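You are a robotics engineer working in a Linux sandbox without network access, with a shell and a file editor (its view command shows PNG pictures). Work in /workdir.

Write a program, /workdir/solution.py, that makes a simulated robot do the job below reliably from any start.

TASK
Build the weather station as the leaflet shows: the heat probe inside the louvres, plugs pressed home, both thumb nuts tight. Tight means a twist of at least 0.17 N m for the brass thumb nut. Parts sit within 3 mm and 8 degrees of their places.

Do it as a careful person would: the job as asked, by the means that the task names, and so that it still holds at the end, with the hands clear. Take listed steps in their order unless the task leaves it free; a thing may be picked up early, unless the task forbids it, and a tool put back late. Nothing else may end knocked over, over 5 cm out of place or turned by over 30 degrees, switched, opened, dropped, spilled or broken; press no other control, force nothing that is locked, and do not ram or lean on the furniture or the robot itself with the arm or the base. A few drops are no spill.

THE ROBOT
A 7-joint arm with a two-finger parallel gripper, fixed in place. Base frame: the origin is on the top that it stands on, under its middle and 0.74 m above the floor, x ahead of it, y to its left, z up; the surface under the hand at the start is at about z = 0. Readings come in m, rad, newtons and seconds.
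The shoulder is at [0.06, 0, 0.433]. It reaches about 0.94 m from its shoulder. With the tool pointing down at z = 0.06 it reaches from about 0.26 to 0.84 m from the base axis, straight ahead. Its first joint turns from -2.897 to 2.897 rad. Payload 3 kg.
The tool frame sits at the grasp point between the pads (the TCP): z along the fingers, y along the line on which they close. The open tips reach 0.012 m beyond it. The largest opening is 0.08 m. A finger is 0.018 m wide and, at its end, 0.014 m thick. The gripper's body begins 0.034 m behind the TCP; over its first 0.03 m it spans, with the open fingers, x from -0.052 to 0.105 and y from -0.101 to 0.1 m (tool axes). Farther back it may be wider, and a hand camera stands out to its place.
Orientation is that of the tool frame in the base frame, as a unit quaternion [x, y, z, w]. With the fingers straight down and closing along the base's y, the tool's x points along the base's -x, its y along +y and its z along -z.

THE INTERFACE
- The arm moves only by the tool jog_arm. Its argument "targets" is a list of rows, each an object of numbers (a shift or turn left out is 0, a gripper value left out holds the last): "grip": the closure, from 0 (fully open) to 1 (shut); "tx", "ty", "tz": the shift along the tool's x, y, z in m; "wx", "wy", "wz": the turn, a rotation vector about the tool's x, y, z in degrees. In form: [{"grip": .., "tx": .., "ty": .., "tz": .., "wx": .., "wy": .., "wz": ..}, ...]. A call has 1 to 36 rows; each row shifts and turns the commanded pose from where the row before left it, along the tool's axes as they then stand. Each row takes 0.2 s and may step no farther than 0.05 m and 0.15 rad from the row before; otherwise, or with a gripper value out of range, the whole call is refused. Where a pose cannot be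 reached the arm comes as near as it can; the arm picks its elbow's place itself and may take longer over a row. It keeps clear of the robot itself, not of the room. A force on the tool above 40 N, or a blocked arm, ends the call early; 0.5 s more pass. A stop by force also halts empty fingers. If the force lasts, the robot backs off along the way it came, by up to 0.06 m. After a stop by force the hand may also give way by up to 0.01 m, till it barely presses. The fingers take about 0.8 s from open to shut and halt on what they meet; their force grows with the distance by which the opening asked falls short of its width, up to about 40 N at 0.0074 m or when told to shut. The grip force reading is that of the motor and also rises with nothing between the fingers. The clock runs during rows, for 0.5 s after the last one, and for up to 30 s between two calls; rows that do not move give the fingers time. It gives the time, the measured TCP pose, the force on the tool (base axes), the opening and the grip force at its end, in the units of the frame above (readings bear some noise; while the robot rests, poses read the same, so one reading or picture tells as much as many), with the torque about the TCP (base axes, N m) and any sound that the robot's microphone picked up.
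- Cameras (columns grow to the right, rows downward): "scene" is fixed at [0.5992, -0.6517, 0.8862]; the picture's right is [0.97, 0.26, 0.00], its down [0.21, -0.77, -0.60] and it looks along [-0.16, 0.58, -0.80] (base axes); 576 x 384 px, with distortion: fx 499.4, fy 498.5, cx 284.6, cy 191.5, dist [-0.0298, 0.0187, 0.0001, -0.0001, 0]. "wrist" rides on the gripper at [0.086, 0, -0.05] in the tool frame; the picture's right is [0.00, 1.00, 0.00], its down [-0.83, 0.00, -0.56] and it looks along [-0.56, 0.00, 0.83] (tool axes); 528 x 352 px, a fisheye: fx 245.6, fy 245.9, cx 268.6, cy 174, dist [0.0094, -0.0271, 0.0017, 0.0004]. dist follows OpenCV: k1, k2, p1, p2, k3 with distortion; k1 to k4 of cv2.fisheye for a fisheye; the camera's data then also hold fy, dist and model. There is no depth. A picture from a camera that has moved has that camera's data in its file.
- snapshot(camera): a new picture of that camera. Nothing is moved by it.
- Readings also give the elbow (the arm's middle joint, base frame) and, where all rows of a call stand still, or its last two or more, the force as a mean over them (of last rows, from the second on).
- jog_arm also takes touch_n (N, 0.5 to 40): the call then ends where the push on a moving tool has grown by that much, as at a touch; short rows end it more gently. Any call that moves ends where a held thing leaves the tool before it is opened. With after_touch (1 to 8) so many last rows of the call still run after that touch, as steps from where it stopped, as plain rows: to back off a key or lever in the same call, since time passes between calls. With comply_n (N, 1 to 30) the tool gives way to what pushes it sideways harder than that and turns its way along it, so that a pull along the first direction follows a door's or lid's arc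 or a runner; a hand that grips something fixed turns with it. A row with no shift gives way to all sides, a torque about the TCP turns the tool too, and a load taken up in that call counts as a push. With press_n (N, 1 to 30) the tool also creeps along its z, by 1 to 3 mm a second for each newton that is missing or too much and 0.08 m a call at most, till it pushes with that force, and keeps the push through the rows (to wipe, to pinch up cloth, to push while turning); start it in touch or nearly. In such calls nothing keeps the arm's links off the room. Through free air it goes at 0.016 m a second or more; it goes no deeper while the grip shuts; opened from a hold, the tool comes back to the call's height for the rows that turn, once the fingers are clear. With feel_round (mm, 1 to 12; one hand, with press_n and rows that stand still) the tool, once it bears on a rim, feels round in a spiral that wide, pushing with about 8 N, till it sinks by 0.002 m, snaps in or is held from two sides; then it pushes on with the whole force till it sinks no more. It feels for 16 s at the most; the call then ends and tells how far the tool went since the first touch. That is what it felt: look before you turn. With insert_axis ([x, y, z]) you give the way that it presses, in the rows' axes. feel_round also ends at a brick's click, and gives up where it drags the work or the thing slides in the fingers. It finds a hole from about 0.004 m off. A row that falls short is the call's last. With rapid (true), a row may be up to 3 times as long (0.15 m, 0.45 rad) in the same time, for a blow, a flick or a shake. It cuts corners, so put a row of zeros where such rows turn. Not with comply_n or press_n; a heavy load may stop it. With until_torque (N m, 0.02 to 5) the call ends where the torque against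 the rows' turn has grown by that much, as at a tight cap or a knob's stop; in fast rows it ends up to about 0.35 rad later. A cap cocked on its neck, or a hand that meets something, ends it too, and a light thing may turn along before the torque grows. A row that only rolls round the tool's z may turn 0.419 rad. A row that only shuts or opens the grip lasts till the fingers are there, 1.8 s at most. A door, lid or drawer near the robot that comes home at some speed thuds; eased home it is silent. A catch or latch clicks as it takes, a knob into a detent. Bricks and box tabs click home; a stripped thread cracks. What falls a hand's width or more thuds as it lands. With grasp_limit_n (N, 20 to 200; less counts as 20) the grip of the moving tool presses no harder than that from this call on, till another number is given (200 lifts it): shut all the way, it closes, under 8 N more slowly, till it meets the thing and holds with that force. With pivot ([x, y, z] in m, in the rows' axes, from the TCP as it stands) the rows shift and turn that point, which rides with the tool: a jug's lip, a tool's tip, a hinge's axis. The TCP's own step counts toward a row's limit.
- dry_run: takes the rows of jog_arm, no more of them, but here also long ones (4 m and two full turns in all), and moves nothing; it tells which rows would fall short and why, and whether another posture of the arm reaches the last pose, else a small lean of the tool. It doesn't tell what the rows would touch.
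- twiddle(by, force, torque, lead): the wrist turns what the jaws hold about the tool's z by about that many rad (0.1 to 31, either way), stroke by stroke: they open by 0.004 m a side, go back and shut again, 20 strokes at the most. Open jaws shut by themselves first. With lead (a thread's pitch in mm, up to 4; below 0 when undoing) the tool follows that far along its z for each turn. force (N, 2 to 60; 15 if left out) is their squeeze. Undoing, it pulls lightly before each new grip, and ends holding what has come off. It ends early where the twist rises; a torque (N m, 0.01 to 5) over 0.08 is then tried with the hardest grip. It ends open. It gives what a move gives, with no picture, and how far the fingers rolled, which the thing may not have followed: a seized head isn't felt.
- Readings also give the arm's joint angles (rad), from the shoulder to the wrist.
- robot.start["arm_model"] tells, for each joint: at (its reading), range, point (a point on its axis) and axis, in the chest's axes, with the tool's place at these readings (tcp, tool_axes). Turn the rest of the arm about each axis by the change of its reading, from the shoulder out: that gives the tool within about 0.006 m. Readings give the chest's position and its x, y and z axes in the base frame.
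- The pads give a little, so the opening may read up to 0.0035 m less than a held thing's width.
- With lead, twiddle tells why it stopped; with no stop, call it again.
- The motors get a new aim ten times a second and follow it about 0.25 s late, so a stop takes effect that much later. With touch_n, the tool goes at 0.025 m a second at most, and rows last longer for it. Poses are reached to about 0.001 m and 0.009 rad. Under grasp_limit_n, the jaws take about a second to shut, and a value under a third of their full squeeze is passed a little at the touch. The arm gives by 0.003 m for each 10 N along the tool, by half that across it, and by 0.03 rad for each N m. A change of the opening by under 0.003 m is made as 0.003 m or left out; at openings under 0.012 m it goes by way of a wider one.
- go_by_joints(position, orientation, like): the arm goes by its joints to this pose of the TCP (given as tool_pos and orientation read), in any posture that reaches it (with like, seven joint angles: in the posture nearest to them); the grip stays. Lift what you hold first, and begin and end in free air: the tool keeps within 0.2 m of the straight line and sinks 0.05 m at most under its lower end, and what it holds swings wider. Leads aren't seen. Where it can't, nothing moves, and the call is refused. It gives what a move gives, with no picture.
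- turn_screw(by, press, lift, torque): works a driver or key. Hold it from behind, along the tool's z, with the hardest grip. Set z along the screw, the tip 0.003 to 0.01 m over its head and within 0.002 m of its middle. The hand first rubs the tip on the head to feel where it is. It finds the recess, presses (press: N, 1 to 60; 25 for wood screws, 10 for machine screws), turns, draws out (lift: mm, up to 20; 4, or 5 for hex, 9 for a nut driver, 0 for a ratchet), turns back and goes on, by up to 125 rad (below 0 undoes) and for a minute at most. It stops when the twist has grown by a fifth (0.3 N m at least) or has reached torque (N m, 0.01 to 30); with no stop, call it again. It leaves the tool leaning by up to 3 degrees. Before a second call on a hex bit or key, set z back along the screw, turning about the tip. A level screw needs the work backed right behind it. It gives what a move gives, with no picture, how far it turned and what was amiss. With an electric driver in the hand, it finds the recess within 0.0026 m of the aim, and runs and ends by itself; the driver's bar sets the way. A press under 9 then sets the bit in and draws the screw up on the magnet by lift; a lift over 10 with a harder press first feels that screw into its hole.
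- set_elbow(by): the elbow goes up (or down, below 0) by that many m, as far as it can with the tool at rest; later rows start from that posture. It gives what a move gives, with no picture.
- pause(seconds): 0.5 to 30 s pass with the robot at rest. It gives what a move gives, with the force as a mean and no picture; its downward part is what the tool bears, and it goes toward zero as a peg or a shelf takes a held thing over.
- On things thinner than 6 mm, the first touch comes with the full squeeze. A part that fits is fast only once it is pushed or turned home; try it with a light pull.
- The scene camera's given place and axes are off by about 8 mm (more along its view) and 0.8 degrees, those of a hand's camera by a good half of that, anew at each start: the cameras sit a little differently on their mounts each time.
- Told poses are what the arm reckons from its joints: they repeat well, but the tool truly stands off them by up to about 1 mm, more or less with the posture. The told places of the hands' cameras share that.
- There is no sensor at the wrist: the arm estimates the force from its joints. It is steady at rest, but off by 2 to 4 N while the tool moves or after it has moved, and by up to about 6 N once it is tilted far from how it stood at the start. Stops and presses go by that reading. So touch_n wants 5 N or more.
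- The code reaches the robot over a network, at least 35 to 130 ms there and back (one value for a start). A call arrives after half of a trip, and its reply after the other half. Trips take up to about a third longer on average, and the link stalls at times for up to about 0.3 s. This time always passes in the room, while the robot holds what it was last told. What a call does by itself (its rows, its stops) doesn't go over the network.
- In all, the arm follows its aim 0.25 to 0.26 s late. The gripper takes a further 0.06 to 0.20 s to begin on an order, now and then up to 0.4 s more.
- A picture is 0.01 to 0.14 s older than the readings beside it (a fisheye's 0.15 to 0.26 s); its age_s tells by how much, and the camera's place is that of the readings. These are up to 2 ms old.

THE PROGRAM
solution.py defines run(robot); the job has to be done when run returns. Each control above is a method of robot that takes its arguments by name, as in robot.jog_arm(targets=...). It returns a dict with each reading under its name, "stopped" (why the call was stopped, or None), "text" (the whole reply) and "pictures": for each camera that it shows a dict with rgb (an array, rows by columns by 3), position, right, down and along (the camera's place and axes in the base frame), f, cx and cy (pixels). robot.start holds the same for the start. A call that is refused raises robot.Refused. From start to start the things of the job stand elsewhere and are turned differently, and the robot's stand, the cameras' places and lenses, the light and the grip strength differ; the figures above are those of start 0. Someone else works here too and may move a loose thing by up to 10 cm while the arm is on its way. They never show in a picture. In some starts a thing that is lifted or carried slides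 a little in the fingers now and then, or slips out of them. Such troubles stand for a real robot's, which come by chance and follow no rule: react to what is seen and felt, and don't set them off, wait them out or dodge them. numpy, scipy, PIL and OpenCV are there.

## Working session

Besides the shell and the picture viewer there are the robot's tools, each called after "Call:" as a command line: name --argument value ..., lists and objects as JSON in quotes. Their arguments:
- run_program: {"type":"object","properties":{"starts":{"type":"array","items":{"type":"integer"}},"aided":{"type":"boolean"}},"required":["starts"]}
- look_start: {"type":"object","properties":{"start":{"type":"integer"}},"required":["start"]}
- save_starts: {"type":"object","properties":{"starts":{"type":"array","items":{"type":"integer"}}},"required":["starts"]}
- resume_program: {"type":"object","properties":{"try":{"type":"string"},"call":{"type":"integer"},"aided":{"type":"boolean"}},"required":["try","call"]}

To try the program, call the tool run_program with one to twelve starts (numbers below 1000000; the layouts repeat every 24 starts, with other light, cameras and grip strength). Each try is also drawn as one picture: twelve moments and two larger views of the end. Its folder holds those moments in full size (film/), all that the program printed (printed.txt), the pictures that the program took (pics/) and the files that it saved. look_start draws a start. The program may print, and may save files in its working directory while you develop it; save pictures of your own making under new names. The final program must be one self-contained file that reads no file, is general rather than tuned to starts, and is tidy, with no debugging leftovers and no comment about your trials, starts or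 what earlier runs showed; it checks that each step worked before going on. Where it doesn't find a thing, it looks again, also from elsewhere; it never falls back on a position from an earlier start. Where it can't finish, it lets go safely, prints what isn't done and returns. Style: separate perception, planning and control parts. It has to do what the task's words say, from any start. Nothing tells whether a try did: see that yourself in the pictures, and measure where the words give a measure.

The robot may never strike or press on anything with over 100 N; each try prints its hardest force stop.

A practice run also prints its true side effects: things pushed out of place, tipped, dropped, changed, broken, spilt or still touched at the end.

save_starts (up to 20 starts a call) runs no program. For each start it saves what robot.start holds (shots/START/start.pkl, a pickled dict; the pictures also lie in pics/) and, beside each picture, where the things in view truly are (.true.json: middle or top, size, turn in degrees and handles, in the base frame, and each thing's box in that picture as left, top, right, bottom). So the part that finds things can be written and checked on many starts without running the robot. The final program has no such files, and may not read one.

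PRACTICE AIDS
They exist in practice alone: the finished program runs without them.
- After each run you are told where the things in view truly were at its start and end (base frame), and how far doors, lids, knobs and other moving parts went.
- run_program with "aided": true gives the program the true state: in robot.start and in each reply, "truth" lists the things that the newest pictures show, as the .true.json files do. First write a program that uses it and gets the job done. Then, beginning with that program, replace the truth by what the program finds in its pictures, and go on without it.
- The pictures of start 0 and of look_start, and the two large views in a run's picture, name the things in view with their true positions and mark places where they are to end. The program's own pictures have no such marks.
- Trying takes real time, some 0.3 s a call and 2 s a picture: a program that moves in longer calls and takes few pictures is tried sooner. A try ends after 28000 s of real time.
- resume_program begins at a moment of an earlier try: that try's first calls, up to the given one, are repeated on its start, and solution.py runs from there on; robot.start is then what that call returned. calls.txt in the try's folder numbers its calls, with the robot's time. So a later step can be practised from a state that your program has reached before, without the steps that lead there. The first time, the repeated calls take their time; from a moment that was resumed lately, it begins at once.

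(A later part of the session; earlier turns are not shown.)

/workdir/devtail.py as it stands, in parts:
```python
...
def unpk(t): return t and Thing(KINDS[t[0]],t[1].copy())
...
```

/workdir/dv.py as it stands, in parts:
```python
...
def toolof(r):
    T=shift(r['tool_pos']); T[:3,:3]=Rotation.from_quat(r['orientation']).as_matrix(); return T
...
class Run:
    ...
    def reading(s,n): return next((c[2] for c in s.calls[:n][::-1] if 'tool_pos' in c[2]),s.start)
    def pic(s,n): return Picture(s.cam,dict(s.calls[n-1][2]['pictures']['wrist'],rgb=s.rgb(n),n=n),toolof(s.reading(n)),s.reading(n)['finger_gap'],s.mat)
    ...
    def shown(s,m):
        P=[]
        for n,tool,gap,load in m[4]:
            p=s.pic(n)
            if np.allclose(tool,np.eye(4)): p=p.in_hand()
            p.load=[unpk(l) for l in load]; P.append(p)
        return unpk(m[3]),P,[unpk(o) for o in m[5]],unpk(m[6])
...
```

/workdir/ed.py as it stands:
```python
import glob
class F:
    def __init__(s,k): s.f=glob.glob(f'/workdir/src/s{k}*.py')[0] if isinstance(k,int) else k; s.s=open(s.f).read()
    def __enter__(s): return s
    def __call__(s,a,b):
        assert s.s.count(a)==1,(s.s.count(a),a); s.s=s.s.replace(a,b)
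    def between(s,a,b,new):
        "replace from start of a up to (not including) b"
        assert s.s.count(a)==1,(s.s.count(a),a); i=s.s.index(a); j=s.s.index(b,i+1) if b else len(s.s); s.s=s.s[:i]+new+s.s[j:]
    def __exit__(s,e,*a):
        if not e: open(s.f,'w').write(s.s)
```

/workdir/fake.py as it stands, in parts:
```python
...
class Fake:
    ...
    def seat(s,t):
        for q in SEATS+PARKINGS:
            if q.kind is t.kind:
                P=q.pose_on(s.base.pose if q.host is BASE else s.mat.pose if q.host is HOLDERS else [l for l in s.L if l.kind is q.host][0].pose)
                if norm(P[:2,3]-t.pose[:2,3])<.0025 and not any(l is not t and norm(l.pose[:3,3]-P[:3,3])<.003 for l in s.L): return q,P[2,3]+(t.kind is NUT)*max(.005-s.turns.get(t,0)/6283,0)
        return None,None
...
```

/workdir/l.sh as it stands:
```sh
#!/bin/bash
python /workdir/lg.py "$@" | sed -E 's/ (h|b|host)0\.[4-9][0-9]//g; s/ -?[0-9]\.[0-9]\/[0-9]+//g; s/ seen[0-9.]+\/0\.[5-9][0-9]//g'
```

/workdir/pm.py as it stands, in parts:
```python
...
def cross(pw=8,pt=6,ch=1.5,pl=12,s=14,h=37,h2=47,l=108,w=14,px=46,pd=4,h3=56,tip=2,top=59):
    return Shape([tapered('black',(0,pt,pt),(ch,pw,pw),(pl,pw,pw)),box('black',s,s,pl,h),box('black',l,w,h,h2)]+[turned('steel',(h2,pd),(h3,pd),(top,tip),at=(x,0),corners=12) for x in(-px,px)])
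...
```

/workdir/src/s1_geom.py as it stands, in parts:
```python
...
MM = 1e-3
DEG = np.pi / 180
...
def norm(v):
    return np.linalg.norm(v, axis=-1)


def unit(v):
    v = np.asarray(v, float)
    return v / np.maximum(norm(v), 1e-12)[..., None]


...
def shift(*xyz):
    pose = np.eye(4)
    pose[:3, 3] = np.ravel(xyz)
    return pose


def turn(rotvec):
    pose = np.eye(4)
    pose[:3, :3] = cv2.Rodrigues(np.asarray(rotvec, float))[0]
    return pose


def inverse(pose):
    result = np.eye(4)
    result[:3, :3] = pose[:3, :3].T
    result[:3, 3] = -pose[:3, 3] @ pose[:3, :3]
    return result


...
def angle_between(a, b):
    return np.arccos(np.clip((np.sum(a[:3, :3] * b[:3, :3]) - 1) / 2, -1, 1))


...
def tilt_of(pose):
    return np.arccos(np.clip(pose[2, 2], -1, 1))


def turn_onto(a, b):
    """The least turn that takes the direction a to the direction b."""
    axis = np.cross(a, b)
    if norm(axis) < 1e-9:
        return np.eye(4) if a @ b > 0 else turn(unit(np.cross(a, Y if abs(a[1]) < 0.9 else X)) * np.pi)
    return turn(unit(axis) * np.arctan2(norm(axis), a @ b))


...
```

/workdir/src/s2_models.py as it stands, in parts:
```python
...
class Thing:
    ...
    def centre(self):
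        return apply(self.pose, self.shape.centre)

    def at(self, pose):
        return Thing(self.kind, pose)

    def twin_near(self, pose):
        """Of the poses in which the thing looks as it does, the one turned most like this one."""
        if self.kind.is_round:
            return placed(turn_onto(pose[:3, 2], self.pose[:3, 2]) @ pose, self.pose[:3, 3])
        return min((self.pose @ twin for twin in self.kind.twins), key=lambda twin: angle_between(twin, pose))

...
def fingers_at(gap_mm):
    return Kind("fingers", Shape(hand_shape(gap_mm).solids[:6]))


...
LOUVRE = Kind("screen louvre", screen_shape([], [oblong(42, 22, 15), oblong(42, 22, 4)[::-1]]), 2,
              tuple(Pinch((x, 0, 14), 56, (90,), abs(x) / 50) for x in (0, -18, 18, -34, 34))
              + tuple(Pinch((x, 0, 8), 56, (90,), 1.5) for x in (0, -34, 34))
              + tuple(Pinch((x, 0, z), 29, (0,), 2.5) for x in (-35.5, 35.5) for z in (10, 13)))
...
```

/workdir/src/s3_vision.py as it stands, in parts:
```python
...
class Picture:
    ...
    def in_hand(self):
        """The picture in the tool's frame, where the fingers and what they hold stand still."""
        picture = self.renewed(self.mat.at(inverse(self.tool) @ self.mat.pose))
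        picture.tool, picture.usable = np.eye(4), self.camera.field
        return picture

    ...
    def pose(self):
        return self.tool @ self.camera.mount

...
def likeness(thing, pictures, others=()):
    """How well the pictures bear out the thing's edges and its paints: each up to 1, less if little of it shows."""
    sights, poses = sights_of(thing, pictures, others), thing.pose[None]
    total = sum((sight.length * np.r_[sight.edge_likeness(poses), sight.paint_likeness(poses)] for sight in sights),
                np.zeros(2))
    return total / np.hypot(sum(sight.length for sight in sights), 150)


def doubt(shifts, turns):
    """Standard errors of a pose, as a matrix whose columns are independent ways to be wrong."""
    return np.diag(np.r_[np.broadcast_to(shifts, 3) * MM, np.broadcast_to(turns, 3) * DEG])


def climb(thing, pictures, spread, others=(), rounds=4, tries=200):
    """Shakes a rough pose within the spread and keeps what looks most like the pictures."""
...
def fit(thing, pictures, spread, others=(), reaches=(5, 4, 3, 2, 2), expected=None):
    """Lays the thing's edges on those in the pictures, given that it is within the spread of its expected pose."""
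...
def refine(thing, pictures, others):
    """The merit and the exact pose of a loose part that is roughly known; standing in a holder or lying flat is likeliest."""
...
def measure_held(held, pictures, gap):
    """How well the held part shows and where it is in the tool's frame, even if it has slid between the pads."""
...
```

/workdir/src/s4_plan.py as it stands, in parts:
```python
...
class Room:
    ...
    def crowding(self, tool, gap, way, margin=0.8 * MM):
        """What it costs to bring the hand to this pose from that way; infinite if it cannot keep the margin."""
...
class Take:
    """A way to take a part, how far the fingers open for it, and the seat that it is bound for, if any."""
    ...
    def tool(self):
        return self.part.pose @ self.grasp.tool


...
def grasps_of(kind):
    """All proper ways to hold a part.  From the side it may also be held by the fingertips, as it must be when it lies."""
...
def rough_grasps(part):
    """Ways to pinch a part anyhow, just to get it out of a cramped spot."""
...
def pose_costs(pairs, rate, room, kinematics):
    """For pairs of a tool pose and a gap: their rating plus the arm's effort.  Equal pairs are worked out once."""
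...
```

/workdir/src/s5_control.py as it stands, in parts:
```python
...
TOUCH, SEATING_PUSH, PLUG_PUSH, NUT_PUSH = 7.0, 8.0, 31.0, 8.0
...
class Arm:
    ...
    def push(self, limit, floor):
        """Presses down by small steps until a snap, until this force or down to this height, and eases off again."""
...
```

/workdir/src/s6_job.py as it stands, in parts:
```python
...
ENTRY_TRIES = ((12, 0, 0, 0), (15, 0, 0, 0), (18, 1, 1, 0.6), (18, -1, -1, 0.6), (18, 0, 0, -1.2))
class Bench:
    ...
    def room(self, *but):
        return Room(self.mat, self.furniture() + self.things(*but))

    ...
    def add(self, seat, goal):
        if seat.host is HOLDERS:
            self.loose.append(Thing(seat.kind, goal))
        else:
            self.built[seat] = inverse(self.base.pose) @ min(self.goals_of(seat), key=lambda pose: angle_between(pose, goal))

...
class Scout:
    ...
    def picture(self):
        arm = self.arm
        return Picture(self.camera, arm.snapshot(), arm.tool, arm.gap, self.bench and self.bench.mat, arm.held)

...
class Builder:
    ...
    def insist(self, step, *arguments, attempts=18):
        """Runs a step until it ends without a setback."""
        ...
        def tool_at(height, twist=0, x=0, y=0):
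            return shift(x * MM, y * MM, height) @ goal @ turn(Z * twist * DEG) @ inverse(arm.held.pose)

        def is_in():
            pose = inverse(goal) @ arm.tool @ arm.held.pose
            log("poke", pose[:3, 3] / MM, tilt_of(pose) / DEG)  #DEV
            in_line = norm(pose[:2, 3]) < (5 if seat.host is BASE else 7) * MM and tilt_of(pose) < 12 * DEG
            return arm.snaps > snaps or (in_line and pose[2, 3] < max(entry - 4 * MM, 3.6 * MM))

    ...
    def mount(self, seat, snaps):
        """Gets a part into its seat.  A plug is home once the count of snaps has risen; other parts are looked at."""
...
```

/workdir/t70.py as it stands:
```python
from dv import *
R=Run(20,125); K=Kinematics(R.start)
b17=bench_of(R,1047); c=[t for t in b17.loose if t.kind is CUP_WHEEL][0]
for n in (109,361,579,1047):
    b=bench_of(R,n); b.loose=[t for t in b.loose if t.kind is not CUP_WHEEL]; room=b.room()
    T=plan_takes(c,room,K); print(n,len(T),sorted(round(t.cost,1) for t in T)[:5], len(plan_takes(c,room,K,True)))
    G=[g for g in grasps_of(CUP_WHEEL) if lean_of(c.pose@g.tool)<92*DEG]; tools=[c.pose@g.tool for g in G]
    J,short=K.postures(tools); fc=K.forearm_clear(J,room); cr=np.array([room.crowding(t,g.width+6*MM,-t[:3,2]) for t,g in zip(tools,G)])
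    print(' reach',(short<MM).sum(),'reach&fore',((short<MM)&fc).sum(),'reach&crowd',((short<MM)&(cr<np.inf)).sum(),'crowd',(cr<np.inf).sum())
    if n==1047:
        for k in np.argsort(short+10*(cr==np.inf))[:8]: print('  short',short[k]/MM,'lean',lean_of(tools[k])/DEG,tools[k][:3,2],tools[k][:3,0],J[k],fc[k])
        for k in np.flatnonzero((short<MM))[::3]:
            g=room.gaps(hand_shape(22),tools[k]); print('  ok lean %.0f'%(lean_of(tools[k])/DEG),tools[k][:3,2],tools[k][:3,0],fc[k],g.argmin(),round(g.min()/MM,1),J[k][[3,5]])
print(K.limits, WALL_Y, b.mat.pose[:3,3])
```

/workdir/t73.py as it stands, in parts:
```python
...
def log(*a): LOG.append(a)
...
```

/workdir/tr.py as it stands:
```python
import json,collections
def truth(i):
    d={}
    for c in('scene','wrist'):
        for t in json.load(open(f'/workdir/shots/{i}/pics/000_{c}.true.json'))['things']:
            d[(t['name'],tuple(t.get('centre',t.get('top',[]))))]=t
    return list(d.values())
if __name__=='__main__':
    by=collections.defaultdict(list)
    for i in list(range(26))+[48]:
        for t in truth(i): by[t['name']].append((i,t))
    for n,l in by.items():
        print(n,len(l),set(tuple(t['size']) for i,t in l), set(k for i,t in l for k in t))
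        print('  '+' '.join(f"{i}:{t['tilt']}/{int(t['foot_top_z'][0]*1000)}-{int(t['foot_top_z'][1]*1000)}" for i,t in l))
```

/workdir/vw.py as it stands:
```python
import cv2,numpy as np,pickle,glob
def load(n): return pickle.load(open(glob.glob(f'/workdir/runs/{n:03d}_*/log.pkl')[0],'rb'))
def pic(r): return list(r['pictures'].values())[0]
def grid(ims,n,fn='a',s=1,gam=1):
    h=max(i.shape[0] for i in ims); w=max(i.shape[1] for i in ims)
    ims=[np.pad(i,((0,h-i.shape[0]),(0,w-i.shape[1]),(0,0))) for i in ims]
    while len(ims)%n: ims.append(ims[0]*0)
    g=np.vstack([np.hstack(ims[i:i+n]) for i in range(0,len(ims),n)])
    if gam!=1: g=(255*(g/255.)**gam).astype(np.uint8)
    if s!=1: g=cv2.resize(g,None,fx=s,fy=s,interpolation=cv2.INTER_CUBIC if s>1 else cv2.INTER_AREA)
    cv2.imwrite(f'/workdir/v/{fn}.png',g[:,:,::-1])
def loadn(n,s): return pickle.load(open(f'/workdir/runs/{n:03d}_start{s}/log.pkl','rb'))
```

```bash
cd /workdir && python - <<'E'
from ed import F
with F(3) as r:
    r.between('''def measure_held(held''','''    log("held"''','''def measure_held(held, pictures, gap):
    """How well the held part shows and where it is in the tool's frame.

    It most likely sits firm.  Else it has rather slid down or up than swivelled or slid in any other way.
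    """
    def rated(seen, oddness):
        score, moved = likeness(seen, last, fingers)[0], (seen.pose @ inverse(held.pose))[:3, 3] * [1, 0, 1] / MM
        score = min(score, 1.6 * score - 0.36) if oddness > 0.02 else score
        oddness += 0.004 * abs(moved @ up) + 0.015 * max(norm(np.cross(moved, up)) - 1, 0) + (moved @ ray / 18) ** 2
        return score - oddness - 0.2 * angle_between(seen.pose, held.pose), seen

    up, ray = pictures[-1].tool[2, :3], unit(pictures[-1].camera.mount[:3, 3])
    pictures, fingers = [picture.in_hand() for picture in pictures], [Thing(fingers_at(round(gap / MM + 1)), np.eye(4))]
    last, to_part = pictures[-1:], np.kron(np.eye(2), held.pose[:3, :3].T)
    firm = to_part @ doubt((0.25, 0.7, 0.2), (0.5, 0.5, 1.2))
    sunk = climb(held, last, np.c_[firm, to_part @ np.r_[4 * MM * up, 0 * X]], fingers, rounds=3)
    finds = [rated(fit(held, pictures, firm, fingers, (6, 4, 3, 2, 2)), 0), rated(fit(sunk, last, firm, fingers, (3, 2, 2)), 0.02)]
    for swivel, slide in ((0, 2.5), (0, 6), (-25, 1.5), (25, 1.5)):
        slid = climb(held.at(turn(Y * swivel * DEG) @ held.pose), last, to_part @ doubt((slide, 0.5, slide), (1, 8, 1)),
                     fingers, rounds=6, tries=400)
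        finds.append(rated(fit(slid, last, to_part @ doubt(1, (1, 4, 1.5)), fingers, (3, 2, 2)), 0.05))
    score, seen = max(finds, key=lambda entry: entry[0])
''')
E
cat > t74.py <<'E'
from dv import *
import dv; LOG=[]
dv.log=lambda *a: LOG.append(a)
for d in sorted(glob.glob(f'runs/{sys.argv[1]}')):
    r,s=int(d[5:8]),int(d.split('start')[1]); R=Run(r,s); S=R.shows; done=set()
    for i,m in enumerate(S[:-3]):
        if m[2]=='AB' and S[i+1][2]=='held' and S[i+2][2]=='held' and unpk(m[3]).kind not in done:
            t,P,O,H=R.shown(m); t=refine(t,P,O)[1]; n=S[i+1][1]; done.add(t.kind)
            k=max(j for j in range(m[1],n) if R.calls[j-1][2].get('gripper_force',0)<20 and R.calls[j-1][2].get('finger_gap',1)>R.reading(n)['finger_gap']+.003); h=t.at(inverse(toolof(R.reading(k)))@t.pose)
            old=unpk(S[i+1][3]); ax=h.pose[:3,:3]@h.at(old.twin_near(h.pose)).pose[1,:3]; h=h.at(turn_onto(ax,Y)@h.pose); h.pose[1,3]+=old.centre[1]-h.centre[1]
            n=S[i+2][1]; p=R.pic(n); g=R.reading(n)['finger_gap']; out=f"{s} {t.kind.name[-5:]} p{180-tilt_of(h.pose)/DEG:.0f}"
            for dz in (0,2.5,5,8):
                sc,h2=measure_held(h.at(shift(p.tool[2,:3]*dz*MM)@h.pose),[p],g); e=(h2.pose[:3,3]-h.pose[:3,3])/MM; up=p.tool[2,:3]
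                out+=f" | {LOG[-1][1].argmax()} {sc:.2f} h{e@np.cross(Y,up):4.1f} v{e@up:4.1f}"
            print(out)
E
(timeout 400 python -u t74.py '019_start10[45]' > /tmp/a1.txt 2>&1 &); timeout 400 python -u t74.py '020_start1[24][45]' | cut -c1-260; sleep 1; cat /tmp/a1.txt; python t73.py sniffer 020_start143
```

```text
124 iffer p0 | 0 0.51 h 0.4 v 0.3 | 0 0.51 h-0.9 v 1.5 | 1 0.45 h-0.2 v 1.1 | 1 0.42 h-0.2 v 0.9
124 probe p39 | 0 0.70 h-0.4 v-0.1 | 0 0.66 h-0.7 v 2.3 | 5 0.59 h-0.8 v 1.3 | 5 0.51 h-1.9 v 5.9
124 board p10 | 0 0.55 h-0.1 v-0.1 | 1 0.51 h-0.0 v-0.1 | 1 0.48 h-0.3 v 0.2 | 1 0.42 h-0.4 v 0.1
124  pack p40 | 0 0.63 h-0.6 v-0.1 | 0 0.49 h-1.0 v 2.4 | 1 0.39 h 0.5 v-3.7 | 0 0.34 h-0.2 v 7.9
124 odule p1 | 0 0.68 h-0.0 v-0.1 | 1 0.64 h 0.2 v-0.5 | 1 0.61 h 0.1 v-0.3 | 1 0.57 h-0.2 v 0.0
124 ouvre p0 | 0 0.77 h 0.1 v 0.2 | 1 0.74 h-0.0 v 0.3 | 1 0.71 h 0.1 v 0.2 | 1 0.67 h 0.1 v 0.2
124  roof p20 | 0 0.73 h-0.4 v 0.1 | 1 0.69 h-0.5 v 0.2 | 1 0.65 h-0.5 v 0.2 | 1 0.57 h-0.4 v 0.2
124 b nut p10 | 0 0.54 h 0.2 v 0.2 | 0 0.51 h-1.1 v 1.8 | 1 0.46 h 0.2 v 0.1 | 1 0.40 h 0.1 v 0.3
124 panel p37 | 0 0.78 h 0.2 v 0.4 | 4 0.73 h 0.4 v 0.5 | 3 0.67 h 0.4 v 0.5 | 3 0.57 h 0.3 v 0.6
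124 erial p20 | 0 0.52 h 0.4 v 0.1 | 1 0.45 h 0.3 v-0.5 | 1 0.46 h 0.0 v 0.8 | 1 0.36 h-0.2 v 0.7
124 s arm p9 | 0 0.60 h 0.0 v 0.2 | 1 0.56 h-0.2 v 0.4 | 1 0.52 h 0.3 v-0.1 | 1 0.47 h-0.2 v 0.4
124  vane p10 | 0 0.53 h 0.4 v 0.1 | 1 0.48 h 0.5 v-0.1 | 1 0.45 h 0.3 v 0.2 | 1 0.39 h 0.7 v-0.1
124 wheel p11 | 0 0.68 h-0.5 v 0.5 | 0 0.66 h-1.2 v 1.5 | 1 0.63 h-0.7 v 0.8 | 2 0.58 h-1.0 v 1.1
125 iffer p20 | 0 0.58 h 0.1 v 0.1 | 0 0.54 h-1.0 v 1.9 | 1 0.48 h 0.4 v-0.3 | 1 0.39 h 0.1 v 0.3
125 probe p40 | 0 0.73 h-0.6 v-0.1 | 0 0.71 h-0.9 v 2.3 | 1 0.63 h-0.7 v 0.5 | 5 0.55 h-2.1 v 6.5
125 board p20 | 1 0.55 h 0.8 v 0.9 | 0 0.55 h-0.3 v 2.3 | 1 0.51 h 0.1 v 1.7 | 1 0.44 h 0.3 v 1.5
125  pack p19 | 3 0.49 h-0.6 v-4.4 | 5 0.45 h-1.0 v-4.0 | 5 0.40 h-1.3 v-3.5 | 2 0.22 h-0.7 v-4.3
125 odule p10 | 0 0.56 h 0.1 v 0.1 | 1 0.54 h-0.1 v 0.1 | 1 0.49 h 0.2 v-0.1 | 5 0.46 h-1.8 v 1.3
125 ouvre p0 | 0 0.73 h 0.2 v-0.1 | 1 0.69 h 0.0 v 0.0 | 1 0.66 h 0.2 v-0.1 | 1 0.62 h 0.1 v-0.0
125  roof p20 | 0 0.72 h-0.6 v-0.1 | 1 0.68 h-0.6 v-0.1 | 1 0.63 h-0.6 v-0.0 | 1 0.55 h-0.6 v-0.0
125 b nut p0 | 0 0.55 h 0.2 v 0.1 | 1 0.51 h-0.1 v 0.3 | 1 0.49 h 0.5 v-0.2 | 1 0.44 h 0.0 v 0.2
125 panel p30 | 0 0.68 h 0.2 v 0.3 | 0 0.66 h-0.4 v 0.5 | 1 0.65 h 0.3 v 0.3 | 1 0.63 h-0.2 v 0.4
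125 erial p20 | 0 0.49 h 0.2 v-0.0 | 1 0.44 h-0.4 v-0.3 | 1 0.42 h-0.2 v 0.5 | 0 0.32 h-0.4 v 8.0
125 s arm p0 | 0 0.60 h-0.2 v 0.0 | 1 0.57 h-0.2 v-0.1 | 4 0.53 h-0.8 v 0.4 | 1 0.51 h-0.5 v-0.1
125  vane p10 | 0 0.50 h 0.5 v 0.5 | 1 0.46 h 0.0 v 1.1 | 1 0.43 h 0.6 v 0.6 | 1 0.38 h 0.3 v 0.8
145 iffer p10 | 0 0.50 h 0.1 v 0.3 | 1 0.49 h-0.5 v 0.6 | 1 0.48 h-0.1 v 0.4 | 1 0.44 h-0.3 v 0.4
145 probe p40 | 0 0.77 h 0.4 v 0.0 | 1 0.73 h 0.2 v 1.6 | 1 0.68 h 0.4 v 0.8 | 4 0.63 h 0.0 v 4.9
145 board p20 | 0 0.58 h-0.1 v 0.1 | 0 0.56 h-0.3 v 2.2 | 1 0.51 h-0.1 v 0.1 | 1 0.44 h-0.5 v 0.6
145  pack p18 | 0 0.67 h 0.1 v-0.1 | 1 0.61 h 0.1 v-0.2 | 1 0.59 h-0.0 v 0.0 | 1 0.44 h 0.4 v-0.5
145 odule p1 | 0 0.68 h 0.3 v 0.2 | 1 0.65 h 0.0 v 0.3 | 1 0.62 h 0.6 v-0.0 | 1 0.57 h-0.1 v 0.4
145 ouvre p0 | 1 0.70 h-0.1 v-4.2 | 1 0.67 h-0.2 v-4.1 | 1 0.63 h-0.2 v-4.0 | 1 0.56 h-0.2 v-4.0
145  roof p20 | 0 0.72 h-0.5 v-0.1 | 1 0.68 h-0.3 v-0.3 | 1 0.63 h-0.4 v-0.3 | 1 0.55 h-0.4 v-0.2
145 b nut p13 | 0 0.55 h-1.0 v-0.6 | 1 0.48 h 0.2 v-2.3 | 1 0.45 h-0.1 v-1.8 | 1 0.37 h-0.3 v-1.7
145 panel p31 | 0 0.77 h 0.1 v-0.1 | 1 0.74 h 0.6 v-0.6 | 1 0.68 h 0.7 v-0.6 | 1 0.59 h 0.3 v-0.4
145 erial p20 | 0 0.45 h 0.3 v 0.1 | 1 0.44 h 0.2 v 0.4 | 1 0.40 h 0.1 v 1.2 | 0 0.34 h-0.1 v 7.9
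145 s arm p0 | 0 0.55 h 0.6 v 0.3 | 1 0.55 h-0.2 v 0.6 | 1 0.50 h 0.3 v 0.4 | 1 0.44 h 0.5 v 0.4
145  vane p0 | 0 0.48 h-0.0 v 0.1 | 1 0.45 h-0.3 v 0.1 | 1 0.42 h 0.5 v-0.3 | 1 0.38 h 0.1 v 0.0
145 wheel p10 | 0 0.58 h 0.6 v 0.3 | 1 0.53 h 0.2 v 0.5 | 1 0.49 h 0.8 v 0.1 | 1 0.44 h 0.4 v 0.6
104 iffer p10 | 0 0.59 h-0.2 v-0.0 | 1 0.54 h-0.2 v-0.3 | 1 0.51 h-0.2 v-0.0 | 1 0.44 h-0.3 v-0.0
104 probe p40 | 0 0.71 h-0.1 v-0.0 | 0 0.70 h-0.4 v 2.3 | 5 0.63 h-0.6 v 2.0 | 5 0.54 h-1.2 v 6.6
104 board p20 | 0 0.57 h-0.1 v 0.1 | 1 0.53 h-0.2 v 0.2 | 1 0.47 h 0.1 v-0.2 | 1 0.40 h-0.3 v 0.3
104  pack p41 | 0 0.69 h-0.9 v-0.2 | 0 0.60 h-1.1 v 2.4 | 4 0.46 h 0.7 v-2.8 | 4 0.36 h 5.6 v-1.1
104 odule p0 | 0 0.71 h 0.3 v 0.2 | 1 0.67 h 0.1 v 0.4 | 1 0.65 h-0.1 v 0.7 | 1 0.61 h-0.4 v 0.8
104 ouvre p1 | 0 0.78 h-0.2 v 0.6 | 0 0.78 h-0.8 v 1.3 | 1 0.74 h-0.4 v 0.8 | 1 0.70 h-0.4 v 0.8
104  roof p20 | 0 0.71 h-0.4 v-0.4 | 1 0.67 h-0.4 v-0.5 | 1 0.62 h-0.2 v-0.7 | 1 0.52 h-0.3 v-0.7
104 b nut p10 | 0 0.60 h 0.0 v 0.0 | 1 0.56 h 0.0 v-0.1 | 1 0.53 h-0.3 v 0.3 | 1 0.47 h-0.4 v 0.4
104 panel p20 | 0 0.73 h 0.1 v-0.1 | 1 0.68 h 0.1 v 0.2 | 1 0.64 h 0.2 v 0.1 | 1 0.55 h 0.4 v 0.1
104 erial p20 | 0 0.40 h 0.2 v 0.1 | 1 0.37 h-0.7 v 0.2 | 0 0.36 h 0.0 v 5.0 | 0 0.33 h-0.0 v 7.9
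104 s arm p1 | 0 0.57 h 0.1 v 0.2 | 0 0.54 h 0.0 v 2.5 | 5 0.52 h-2.2 v 1.7 | 1 0.46 h 0.4 v 2.2
104  vane p0 | 1 0.52 h 0.1 v-0.6 | 1 0.49 h 0.1 v-0.4 | 1 0.47 h-0.1 v-0.5 | 1 0.42 h-0.1 v-0.4
104 wheel p10 | 1 0.58 h 0.1 v-1.1 | 1 0.55 h 0.1 v-0.7 | 1 0.54 h 0.0 v-0.7 | 5 0.50 h-0.5 v 1.2
105 iffer p10 | 0 0.50 h 0.2 v 0.4 | 1 0.46 h-0.2 v 0.5 | 1 0.46 h 0.2 v 0.5 | 1 0.43 h 0.2 v 0.5
105 probe p39 | 0 0.72 h-0.1 v-0.1 | 0 0.68 h-0.5 v 2.3 | 1 0.59 h 0.1 v-0.4 | 4 0.57 h-1.0 v 6.2
105 board p20 | 0 0.58 h-0.1 v 0.0 | 0 0.55 h 0.2 v 2.5 | 1 0.50 h-0.0 v 0.0 | 4 0.42 h 1.0 v 1.6
105  pack p40 | 0 0.70 h-0.4 v-0.2 | 5 0.61 h 1.2 v-2.1 | 3 0.38 h 1.6 v-4.6 | 4 0.36 h 4.3 v-2.5
105 odule p10 | 0 0.64 h-0.3 v-0.2 | 1 0.58 h-0.1 v-0.3 | 1 0.54 h 0.1 v-0.7 | 5 0.48 h-2.2 v 1.1
105 ouvre p0 | 0 0.78 h 0.3 v-0.4 | 1 0.74 h 0.3 v-0.5 | 1 0.71 h 0.3 v-0.5 | 1 0.66 h 0.3 v-0.5
105  roof p20 | 0 0.72 h 0.1 v-0.4 | 1 0.68 h 0.3 v-0.6 | 1 0.62 h 0.2 v-0.6 | 1 0.53 h 0.1 v-0.4
105 b nut p0 | 0 0.56 h 0.0 v 0.0 | 1 0.52 h-0.1 v 0.0 | 1 0.48 h 0.5 v-0.4 | 1 0.45 h-0.1 v 0.1
105 panel p31 | 0 0.71 h-0.1 v 0.0 | 1 0.68 h-0.2 v 0.0 | 1 0.66 h 0.5 v-0.2 | 1 0.63 h-0.5 v 0.1
105 erial p20 | 0 0.52 h-0.0 v 0.2 | 1 0.47 h-0.1 v 0.5 | 1 0.44 h-0.1 v 0.5 | 0 0.40 h-0.5 v 8.1
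105 s arm p1 | 0 0.56 h 0.6 v 0.1 | 1 0.52 h 0.1 v 0.3 | 1 0.48 h 0.9 v-0.1 | 1 0.46 h 0.1 v 0.1
105  vane p1 | 0 0.59 h 0.4 v-0.0 | 1 0.55 h 1.0 v-0.3 | 1 0.52 h 0.9 v-0.3 | 1 0.47 h 0.5 v-0.2
105 wheel p0 | 1 0.63 h-0.3 v-1.3 | 1 0.59 h-0.5 v-1.1 | 1 0.59 h-0.4 v-1.1 | 3 0.53 h-0.9 v-0.7
20 143 #38 iffer p20 hz-0.8 0.51/0.49 0.65/0.62 0.62/0.60 0.49/0.54#51[-0.4 -1.  -0.7] 0.57/0.52 0.42/0.39 0.47/0.54#63[  0.2  -2.  -21.1]
20 143 #469 iffer p60 hz-0.0 0.32/0.29 0.34/0.17 0.40/0.21
20 143 #751 iffer p140 hz11.0 0.28/0.28
20 143 #888 iffer p60 hz0.3 0.44/0.45 0.48/0.35
20 143 #998 iffer p60 hz-0.1 0.36/0.37#998[-0.4 -0.9 -0.5] 0.37/0.36 0.39/0.48#1005[-1.8  1.   0.1]
20 143 #1062 iffer p91 hz0.2 0.65/0.63
```

```bash
cd /workdir && python - <<'E'
from ed import F
with F(4) as r:
    r('''    """A way to take a part, how far the fingers open for it, and the seat that it is bound for, if any."""
    part: Thing
    grasp: Grasp
    opening: float
    cost: float
    seat: Seat = None

    @property
    def tool(self):
        return self.part.pose @ self.grasp.tool
''','''    """A way to take a part, how far the fingers open for it, and the seat that it is bound for, if any.

    If the hand comes askew, the part tips into line with the pads as they shut.
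    """
    part: Thing
    grasp: Grasp
    opening: float
    cost: float
    skew: float = 0.0
    seat: Seat = None

    @property
    def tool(self):
        return self.part.pose @ self.grasp.tool @ turn(X * self.skew)
''')
    r.between('''    """The ways in which the part can be taken where it lies."""''','''def seating_costs''','''    """The ways in which the part can be taken where it lies; askew only if there are hardly any others."""
    grasps, takes = rough_grasps(part) if rough else grasps_of(part.kind), []
    for spare, extra, skews in ((12, 0, (0,)), (6, 0.4, (0,)), (14, 2, (-14, -7, 7, 14))):
        if any(skews) and (rough or len(takes) > 3):
            break
        ways = [Take(part, grasp, grasp.width + spare * MM, grasp.cost + extra + abs(skew) / 14, skew * DEG)
                for grasp in grasps for skew in skews]
        costs = pose_costs([(way.tool, way.opening) for way in ways],
                           lambda tool, gap: room.crowding(tool, gap, -tool[:3, 2]), room, kinematics)
        takes += [replace(way, cost=way.cost + cost) for way, cost in zip(ways, costs) if cost < np.inf]
    return takes


''')
with F(6) as r:
    r('''# For each try at a hole: the push (N), a turn (degrees) and a shift (mm).
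''','''# For each try at a hole: the push (N) when feeling for it, a turn (degrees) and a shift (mm).
POKES = ((0, 0, 0, 0), (0, 0, 1.1, 0), (0, 0, -0.6, 1), (0, 0, -0.6, -1))
''')
    r('''        Where it lands on the rim it feels for the hole.  If that fails, it is lifted, measured anew and moved a little.
''','''        Where it lands on the rim it feels for the hole.  If that fails, it is lifted, measured anew and moved a little.
        A round plug swivels in the pads all too easily, so it first only pokes, and its pin's taper leads it in.
''')
    r('''        for force, *nudge in ENTRY_TRIES:''','''        for force, *nudge in (POKES if seat.plug and seat.kind.is_round else ()) + ENTRY_TRIES:''')
    r('''            if not is_in() and seat.kind is not LOUVRE:
''','''            if not force and not is_in() and arm.tool[2, 3] < tool_at(entry)[2, 3]:
                arm.push(WEDGE_PUSH, tool_at(entry - 5 * MM)[2, 3])
            if force and not is_in() and seat.kind is not LOUVRE:
''')
    r("self.insist(self.bring_near, late_seat, attempts=3)","self.insist(self.bring_near, late_seat, attempts=5)")
with F(5) as r:
    r("TOUCH, SEATING_PUSH, PLUG_PUSH, NUT_PUSH = 7.0, 8.0, 31.0, 8.0","TOUCH, SEATING_PUSH, WEDGE_PUSH, PLUG_PUSH, NUT_PUSH = 7.0, 8.0, 10.0, 31.0, 8.0")
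E
sed -i 's/^    G=\[g for/    for t in sorted(T,key=lambda t:t.cost)[:3]: print("   ",t.skew\/DEG,lean_of(t.tool)\/DEG,t.tool[:3,2],t.tool[:3,0],time.process_time())\n    continue\n    G=[g for/' t70.py; python t70.py; for s in 124 125 127 137 145; do ./l.sh 20 $s 11 12 900 | sed 's/real.*cpu [0-9]*://; s/stopped stopped in row \([0-9]*\): the force on the tool passed its limit at 40 N[^;]*;/F40@\1/g'; done
```

```text
109 6 [np.float64(6.7), np.float64(6.7), np.float64(6.9), np.float64(7.2), np.float64(7.4)] 0
    14.0 32.46315737275592 [ 0.34  0.42 -0.84] [-0.11 -0.87 -0.47] 11.585402411
    -7.0 39.355684050613796 [ 0.24  0.59 -0.77] [0.09 0.78 0.62] 11.585823998
    -7.0 49.10772823066041 [ 0.25  0.71 -0.65] [0.06 0.66 0.75] 11.585991919
361 6 [np.float64(6.7), np.float64(6.7), np.float64(6.9), np.float64(7.2), np.float64(7.4)] 0
    14.0 32.46315737275592 [ 0.34  0.42 -0.84] [-0.11 -0.87 -0.47] 19.14899282
    -7.0 39.355684050613796 [ 0.24  0.59 -0.77] [0.09 0.78 0.62] 19.149574443
    -7.0 49.10772823066041 [ 0.25  0.71 -0.65] [0.06 0.66 0.75] 19.149910509
579 6 [np.float64(6.7), np.float64(6.7), np.float64(6.9), np.float64(7.2), np.float64(7.4)] 0
    14.0 32.46315737275592 [ 0.34  0.42 -0.84] [-0.11 -0.87 -0.47] 27.53546827
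    -7.0 39.355684050613796 [ 0.24  0.59 -0.77] [0.09 0.78 0.62] 27.536029274
    -7.0 49.10772823066041 [ 0.25  0.71 -0.65] [0.06 0.66 0.75] 27.53622808
1047 0 [] 0
[[-2.86 -1.73 -2.86  0.1  -2.86 -0.58 -3.65]
 [ 2.86  1.73  2.86  3.04  2.86  3.12  2.08]] 0.315 [0.48 0.31 0.  ]
#381 752s == 11 thumb nut  plan 246; take(c1.0 w25 l10 p10) P(0.4,-0.2,7.5)(0.1,-0.4,6.5) nut 0.62 [-0. -0.2 6.1] ; nut 0.64 [0.3 0.2 2.5] ; nut 0.58 [-0.1 1.2 3.2] ; nut 0.66 [-0.8 0.8 1.8] ; nut 0.66 [-0.9 0.9 1.9] ; nut 0.66 [-1. 0.9 2.] ; nut 0.60 [-1. 0.8 1.7] ; F40@20 nut 0.66 [-0.8 0.9 2.] ; nut 0.63 [-0.9 0.8 1.7] ; !!the nut did not get tight #493
    nut 0.65 [-0.8 0.9 1.8] ; F40@32 nut 0.66 [-0.7 0.9 1.9] ; nut 0.65 [-0.8 0.9 1.8] ; nut 0.69 [-0.8 0.9 1.9] ; nut 0.66 [-0.7 0.8 1.9] ; nut 0.62 [-0.9 0.8 1.6] ; nut 0.66 [-0.8 0.9 1.8] ; nut 0.66 [-0.7 ...(1200)
#602 1464s == 12 thumb nut  plan 443; take(c1.3 w25 l10 p10) P(-0.6,-0.1,8.4)(-1.2,0.1,5.9) nut 0.61 [-0.8 -1.1 7.4] ; nut 0.63 [-0.7 -1.1 3.8] ; nut 0.56 [-0.5 -0.9 1.2] ; -0.12@-52! -0.10@-31! -0.04@-80! nut 0.63 [-0.5 -0.3 0.] ;
#641 1547s == 11 thumb nut  plan 270; take(c0.8 w25 l0 p0) P(0.2,0.7,7.7)(-0.0,0.5,5.1) nut 0.75 [0.3 0.2 5.7] ; nut 0.76 [-3.2 0.4 2.3] ; nut 0.74 [-3.1 0.7 1.] ; 0.01@-39 -0.01@-39 0.01@-39 -0.01@-39 -0.01@-12! 0.16@-39 -0.11@40! nut 0.75 [-2.8 0.3 -0.6] ;
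#736 1824s == 12 thumb nut  plan 736; take(c0.9 w25 l10 p10) P(0.1,1.0,9.7) FEEL P(-0.1,1.3,6.0)(-0.1,1.3,5.9) nut 0.73 [-0.4 0.6 6.6] ; nut 0.72 [-0.5 0.7 3.2] ; nut 0.70 [-0.3 0.6 1.1] ; -0.03@-39 0.16@-39 -0.06@28! 0.32@-39 0.32@-38 nut 0.69 [-0.4 0.5 0.6] ;
#386 775s == 11 thumb nut  plan 376; take(c1.0 w25 l10 p10) P(-0.2,-0.3,8.6)(-0.6,-0.4,6.8) nut 0.55 [-1.6 -1.1 7.3] ; nut 0.57 [-1.7 -1. 3.6] ; nut 0.51 [-1. -0.6 0.6] ; -0.10@-6! 0.21@-87 -0.01@-11! nut 0.52 [-1.1 -0.6 0.6] ;
#462 1024s == 12 thumb nut  plan 480; take(c1.1 w25 l10 p10) P(-1.1,0.6,7.1)(-1.1,0.6,7.1) nut 0.58 [-1.1 -0.3 5.6] ; nut 0.56 [-0.8 0.3 4.] ; nut 0.57 [-0.4 0. 0.8] ; -0.09@-24! 0.09@-48! 0.21@-87 nut 0.59 [-0.9 0.4 1.2] ;
#523 1207s == 11 thumb nut  plan 36; take(c2.9 w25 l40 p40) elbow [-1.26 1.02 1.24 2.29 -0.67 1.37 0.88] [0.221, -0.2449, 0.576]; elbow [-0.43 0.37 0.45 2.34 0.06 1.14 0.28] [0.242, -0.044, 0.7008] [-0.1 0.3 0.6 0.1 -0. 0.]; P(0.4,-0.2,9.3) FEEL P(0.4,0.0,5.8)(0.5,-0.1,5.8) nut 0.51 [-1.2 -0.5 6.1] ; nut 0.53 [-1. -0.5 2.5] ; nut 0.46 [-1.1 -0.6 1.9] ; nut 0.56 [-1.2 -0.4 0.7] ; -0.02@-88 -0.06@-86! 0.19@-87 0.17@-88 nut 0.51 [-1. -0.3 0.5] ;
#611 1484s == 12 thumb nut  plan 14; take(c2.3 w25 l23 p0) seen1.00/0.49 !!it lay otherwise than it had seemed #615
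    plan 53; take(c1.5 w25 l20 p20) seen0.90/0.48 !!it lay otherwise than it had seemed #622
    b[8]0.51 plan 119; take(c0.9 w25 l-6 p20) P(-0.0,0.4,8.6)(-0.1,0.5,6.3) nut 0.49 [-0. -0.2 6.2] ; nut 0.57 [-1. -0.5 2.5] ; nut 0.61 [-0.7 -0.5 1.7] ; nut 0.47 [-0.5 -0.4 0.7] ; -0.02@-87 0.05@-88 -0.07@-18! -0.05@-53! 0.02@-58! nut 0.53 [-0.3 -0.3 0.2] ;
#392 865s == 11 thumb nut  plan 227; take(c0.8 w25 l1 p10) !!there is no room for the hand #396
    plan 98; take(c1.0 w25 l1 p10) P(0.4,0.3,8.5)(0.3,0.3,7.7) nut 0.54 [-0.1 0.6 6.] ; nut 0.55 [0.5 -0.4 2.9] ; nut 0.52 [0. -0.7 1.1] ; 0.05@-42 0.00@6! 0.12@-42 -0.17@20! nut 0.55 [-0. -0.3 0.8] ;
#477 1138s == 12 thumb nut  plan 663; take(c0.6 w25 l5 p0) P(-0.2,-0.2,8.4)(-0.9,-0.3,6.1) nut 0.56 [0. -0.3 5.9] ; nut 0.56 [-0.5 0.5 4.4] ; F40@19 F40@19 nut 0.52 [-0.1 0.4 1.6] ; F40@7 nut 0.46 [0.1 0.7 1.] ; -0.15@37! 0.18@-41 0.11@-41 nut 0.49 [-0. 0.2 1.4] ;
```

```bash
cd /workdir && ls && wc -l src/*.py && cat src/s5*.py
```

```text
bak
base0.py
basefit.pkl
build.py
bundle.pkl
bundle.py
cal.pkl
cal10.pkl
devexp.py
devtail.py
dv.py
e1.py
e2.py
e3.py
e4.py
e5.py
e6.py
ed.py
ex1.py
ex2.py
ex3.py
fake.py
fitbase.py
fitf.py
fitparts.py
found.pkl
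l.sh
lg.py
ms.py
o0.txt
o1.txt
o2.txt
partfit.pkl
pics
pl.sh
pm.py
prep.py
runs
shots
solution.py
src
srch.py
start0
surv.pkl
sv.py
t.py
t2.py
t20.py
t21.py
t22.py
t23.py
t3.py
t30.py
t31.py
t32.py
t33.py
t34.py
t35.py
t36.py
t37.py
t38.py
t39.py
t4.py
t40.py
t41.py
t42.py
t43.py
t44.py
t45.py
t46.py
t47.py
t48.py
t49.py
t5.py
t50.py
t51.py
t52.py
t53.py
t54.py
t55.py
t56.py
t57.py
t58.py
t59.py
t6.py
t60.py
t61.py
t62.py
t63.py
t7.py
t70.py
t71.py
t72.py
t73.py
t74.py
t8.py
tr.py
v
vw.py
   286 src/s1_geom.py
   305 src/s2_models.py
   713 src/s3_vision.py
   428 src/s4_plan.py
   184 src/s5_control.py
   607 src/s6_job.py
  2523 total


# ======================================================================================
# Control
# ======================================================================================

WIDEST = 80 * MM
GIVE = 0.2 * MM
TOUCH, SEATING_PUSH, WEDGE_PUSH, PLUG_PUSH, NUT_PUSH = 7.0, 8.0, 10.0, 31.0, 8.0
TIGHT, TWIST_LIMITS, TWIST_NOISE = 0.17, (0.3, 0.42), 0.1
NUT_GAP, NUT_SWEEP = 33 * MM, 84 * DEG


def row_of(step):
    values = np.r_[step[:3, 3], rotvec_of(step) / DEG].round(6)
    return {name: float(value) for name, value in zip(("tx", "ty", "tz", "wx", "wy", "wz"), values) if value}


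def closure_of(gap):
    return float(np.clip(1 - gap / WIDEST, 0, 1))


def is_tight(twists):
    """Whether a nut has taken the twist that counts as tight, and has taken it again in two more strokes."""
    return len(twists) >= 3 and min(twists[-3], max(twists[-2:])) > TIGHT


class Arm:
    """Moves the robot.  It keeps the latest readings, the pose last asked for and, in the tool's frame, what is held."""

    def __init__(self, robot):
        self.robot, self.reading, self.held, self.snaps = robot, robot.start, None, 0
        self.aim = self.tool
        self.kinematics = Kinematics(robot.start)
        self.camera = Camera(robot.start["pictures"]["wrist"], self.tool)

    @property
    def tool(self):
        return placed(turn(Rotation.from_quat(self.reading["orientation"]).as_rotvec()), self.reading["tool_pos"])

    @property
    def joints(self):
        return np.array(self.reading["joint angles"])

    @property
    def gap(self):
        return self.reading["finger_gap"]

    @property
    def force(self):
        return np.array(self.reading.get("mean force", self.reading["ft_force"]))

    def snapshot(self):
        return self.robot.snapshot(camera="wrist")["pictures"]["wrist"]

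    def straighten(self):
        """Raises the elbow when it has drifted to one side, which it does over many moves."""
        if abs(self.joints[2]) > 0.8:
            log("elbow", self.joints, self.reading.get("elbow")); before = self.tool  #DEV
            with suppress(self.robot.Refused):
                self.reading = self.robot.set_elbow(by=0.2)
            log("elbow", self.joints, self.reading.get("elbow"), mmdeg(before, self.tool))  #DEV

    def jog(self, steps, still=0, opening=None, opening_row=0, **options):
        """Takes the aim through these poses, one to a row, and tells whether all rows ran."""
        rows = [row_of(inverse(a) @ b) for a, b in zip([self.aim] + steps, steps)] + [{} for _ in range(still)]
        if opening is not None:
            rows[opening_row]["grip"] = closure_of(opening)
        self.aim = steps[-1] if steps else self.aim
        return self.send(rows, **options)

    def send(self, rows, **options):
        """Runs the rows, listens for snaps and notices when the load is lost.  Tells whether all rows ran."""
        for first in range(0, len(rows), 36):
            try:
                self.reading = self.robot.jog_arm(targets=rows[first:first + 36], **options)
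            except self.robot.Refused as refusal:
                raise Setback(f"a move was refused ({refusal})") from refusal
            stopped = self.reading["stopped"]
            self.snaps += any(line.startswith("heard") and "snap" in line for line in self.reading["text"].splitlines())
            if stopped and "changed by" not in stopped and "it sank" not in stopped and "torque" not in stopped: log("stopped", stopped[:75])  #DEV
            if stopped and "left the tool" in stopped:
                self.reading = self.robot.pause(seconds=1)
            if self.held and self.gap < 2.5 * MM:
                self.held = None
                raise Setback("it slipped out of the fingers")
            if stopped:
                self.aim = self.tool
                return False
        return True

    def travel(self, poses, pace=1.0, opening=None):
        """Goes through free air and makes up for what the arm falls short.

        It pauses at the first and the last corner so as not to cut them, and the gap changes after the first.
        """
        for _ in range(3):
            self.aim = self.tool
            first, rest = (even_steps(leg, pace * 45 * MM, pace * 0.14)
                           for leg in ([self.aim, poses[0]], poses[:1] + poses[:-1] + poses[-2:]))
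            if not self.jog(first + rest, 2, opening, len(first) + 1):
                raise Setback("a move was stopped")
            poses, pace, miss = poses[-1:], 0.3, norm(self.tool[:3, 3] - poses[-1][:3, 3])
            if miss > 25 * MM:
                raise Setback("the arm fell short")
            if miss < 2 * MM and (opening is None or abs(self.gap - opening) < 3 * MM):
                break

    def glide(self, pose, step=5 * MM):
        """Goes straight and slowly to a pose close by."""
        self.aim = self.tool
        if not self.jog(even_steps([self.aim, pose], step, 0.05), 1):
            raise Setback("a move was stopped")

    def settle(self, pose):
        """Brings the tool exactly to a pose that it has almost reached."""
        for _ in range(3):
            if norm(self.tool[:3, 3] - pose[:3, 3]) < 0.3 * MM and angle_between(self.tool, pose) < 0.3 * DEG:
                break
            self.glide(pose)

    def sink_to(self, pose):
        """Comes down on the pose in stages, so that the joints' slack is taken up and made good on the way."""
        for height in (6, 2, 0):
            self.glide(shift(Z * height * MM) @ pose)

    def creep(self, pose, step=3 * MM, touch=TOUCH):
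        """Goes slowly toward the pose, and tells whether it got there without touching anything."""
        self.aim = self.tool
        return self.jog(even_steps([self.aim, pose], step, 0.05), 2, touch_n=touch)

    def feel_for_hole(self, force):
        """Slides the held part round on the rim that it bears on, and presses it down with this force where it sinks."""
        self.jog([], 8, press_n=force, feel_round=4, insert_axis=[float(value) for value in -self.tool[2, :3]])
        self.aim = self.tool

    def push(self, limit, floor):
        """Presses down by small steps until a snap, until this force or down to this height, and eases off again."""
        snaps = self.snaps
        for _ in range(30):
            if self.snaps > snaps or self.force[2] > limit or self.tool[2, 3] < floor:
                break
            self.jog([shift(-Z * 1.1 * MM) @ self.aim], 2)
            log("  s", f"{(self.tool[2, 3] - floor) / MM - 5:.1f}/{self.force[2]:.0f}")  #DEV
        for _ in range(2):
            if self.force[2] > 4:
                self.jog([shift(Z * GIVE * self.force[2]) @ self.aim], 2)

    def set_gap(self, gap):
        self.jog([], 1, gap)

    def let_go(self, gap):
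        self.held = None
        for _ in range(3):
            self.set_gap(gap)
            if self.gap > gap - 2 * MM:
                return
        raise Setback("the fingers did not open")

    def wind_back(self, start):
        """Takes the open fingers back to where a stroke starts; they rise first, as a stroke leaves them low."""
        self.travel([placed(self.tool, start[:3, 3] + Z * MM), start])

    def spin_nut(self, strokes):
        """Runs a free nut down by up to three quick strokes, bearing down on it so that the station stays put."""
        angles = np.array([0.28, 0.28, 0.28, 0.15, 0.01]) * NUT_SWEEP
        rows = [row for gap, sense in ((0, 1), (NUT_GAP, -1))
                for row in [{"grip": closure_of(gap)}] + [row_of(turn(Z * sense * angle)) for angle in angles]]
        self.send(rows * strokes, press_n=NUT_PUSH)
        if self.gap < NUT_GAP - 2 * MM:
            self.let_go(NUT_GAP)

    def twist_nut(self, limit):
        """Grips a nut, turns it slowly for one stroke or up to this twist, and opens.  Gives the twist that it took."""
        self.set_gap(0)
        gripped = self.gap > NUT_GAP / 2
        if gripped:
            self.send([{}] + [row_of(turn(Z * NUT_SWEEP / 12))] * 12, until_torque=limit, press_n=NUT_PUSH)
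        limited, loaded = "torque" in (self.reading["stopped"] or ""), self.reading["moment"][2]
        self.let_go(NUT_GAP)
        if not gripped:
            raise Setback("the fingers missed the nut")
        log("  st", f"{loaded - self.reading['moment'][2]:.2f}@{split_turn(self.tool)[0] / DEG:.0f}" + "!" * limited)  #DEV
        return limit - TWIST_NOISE if limited else loaded - self.reading["moment"][2]
```

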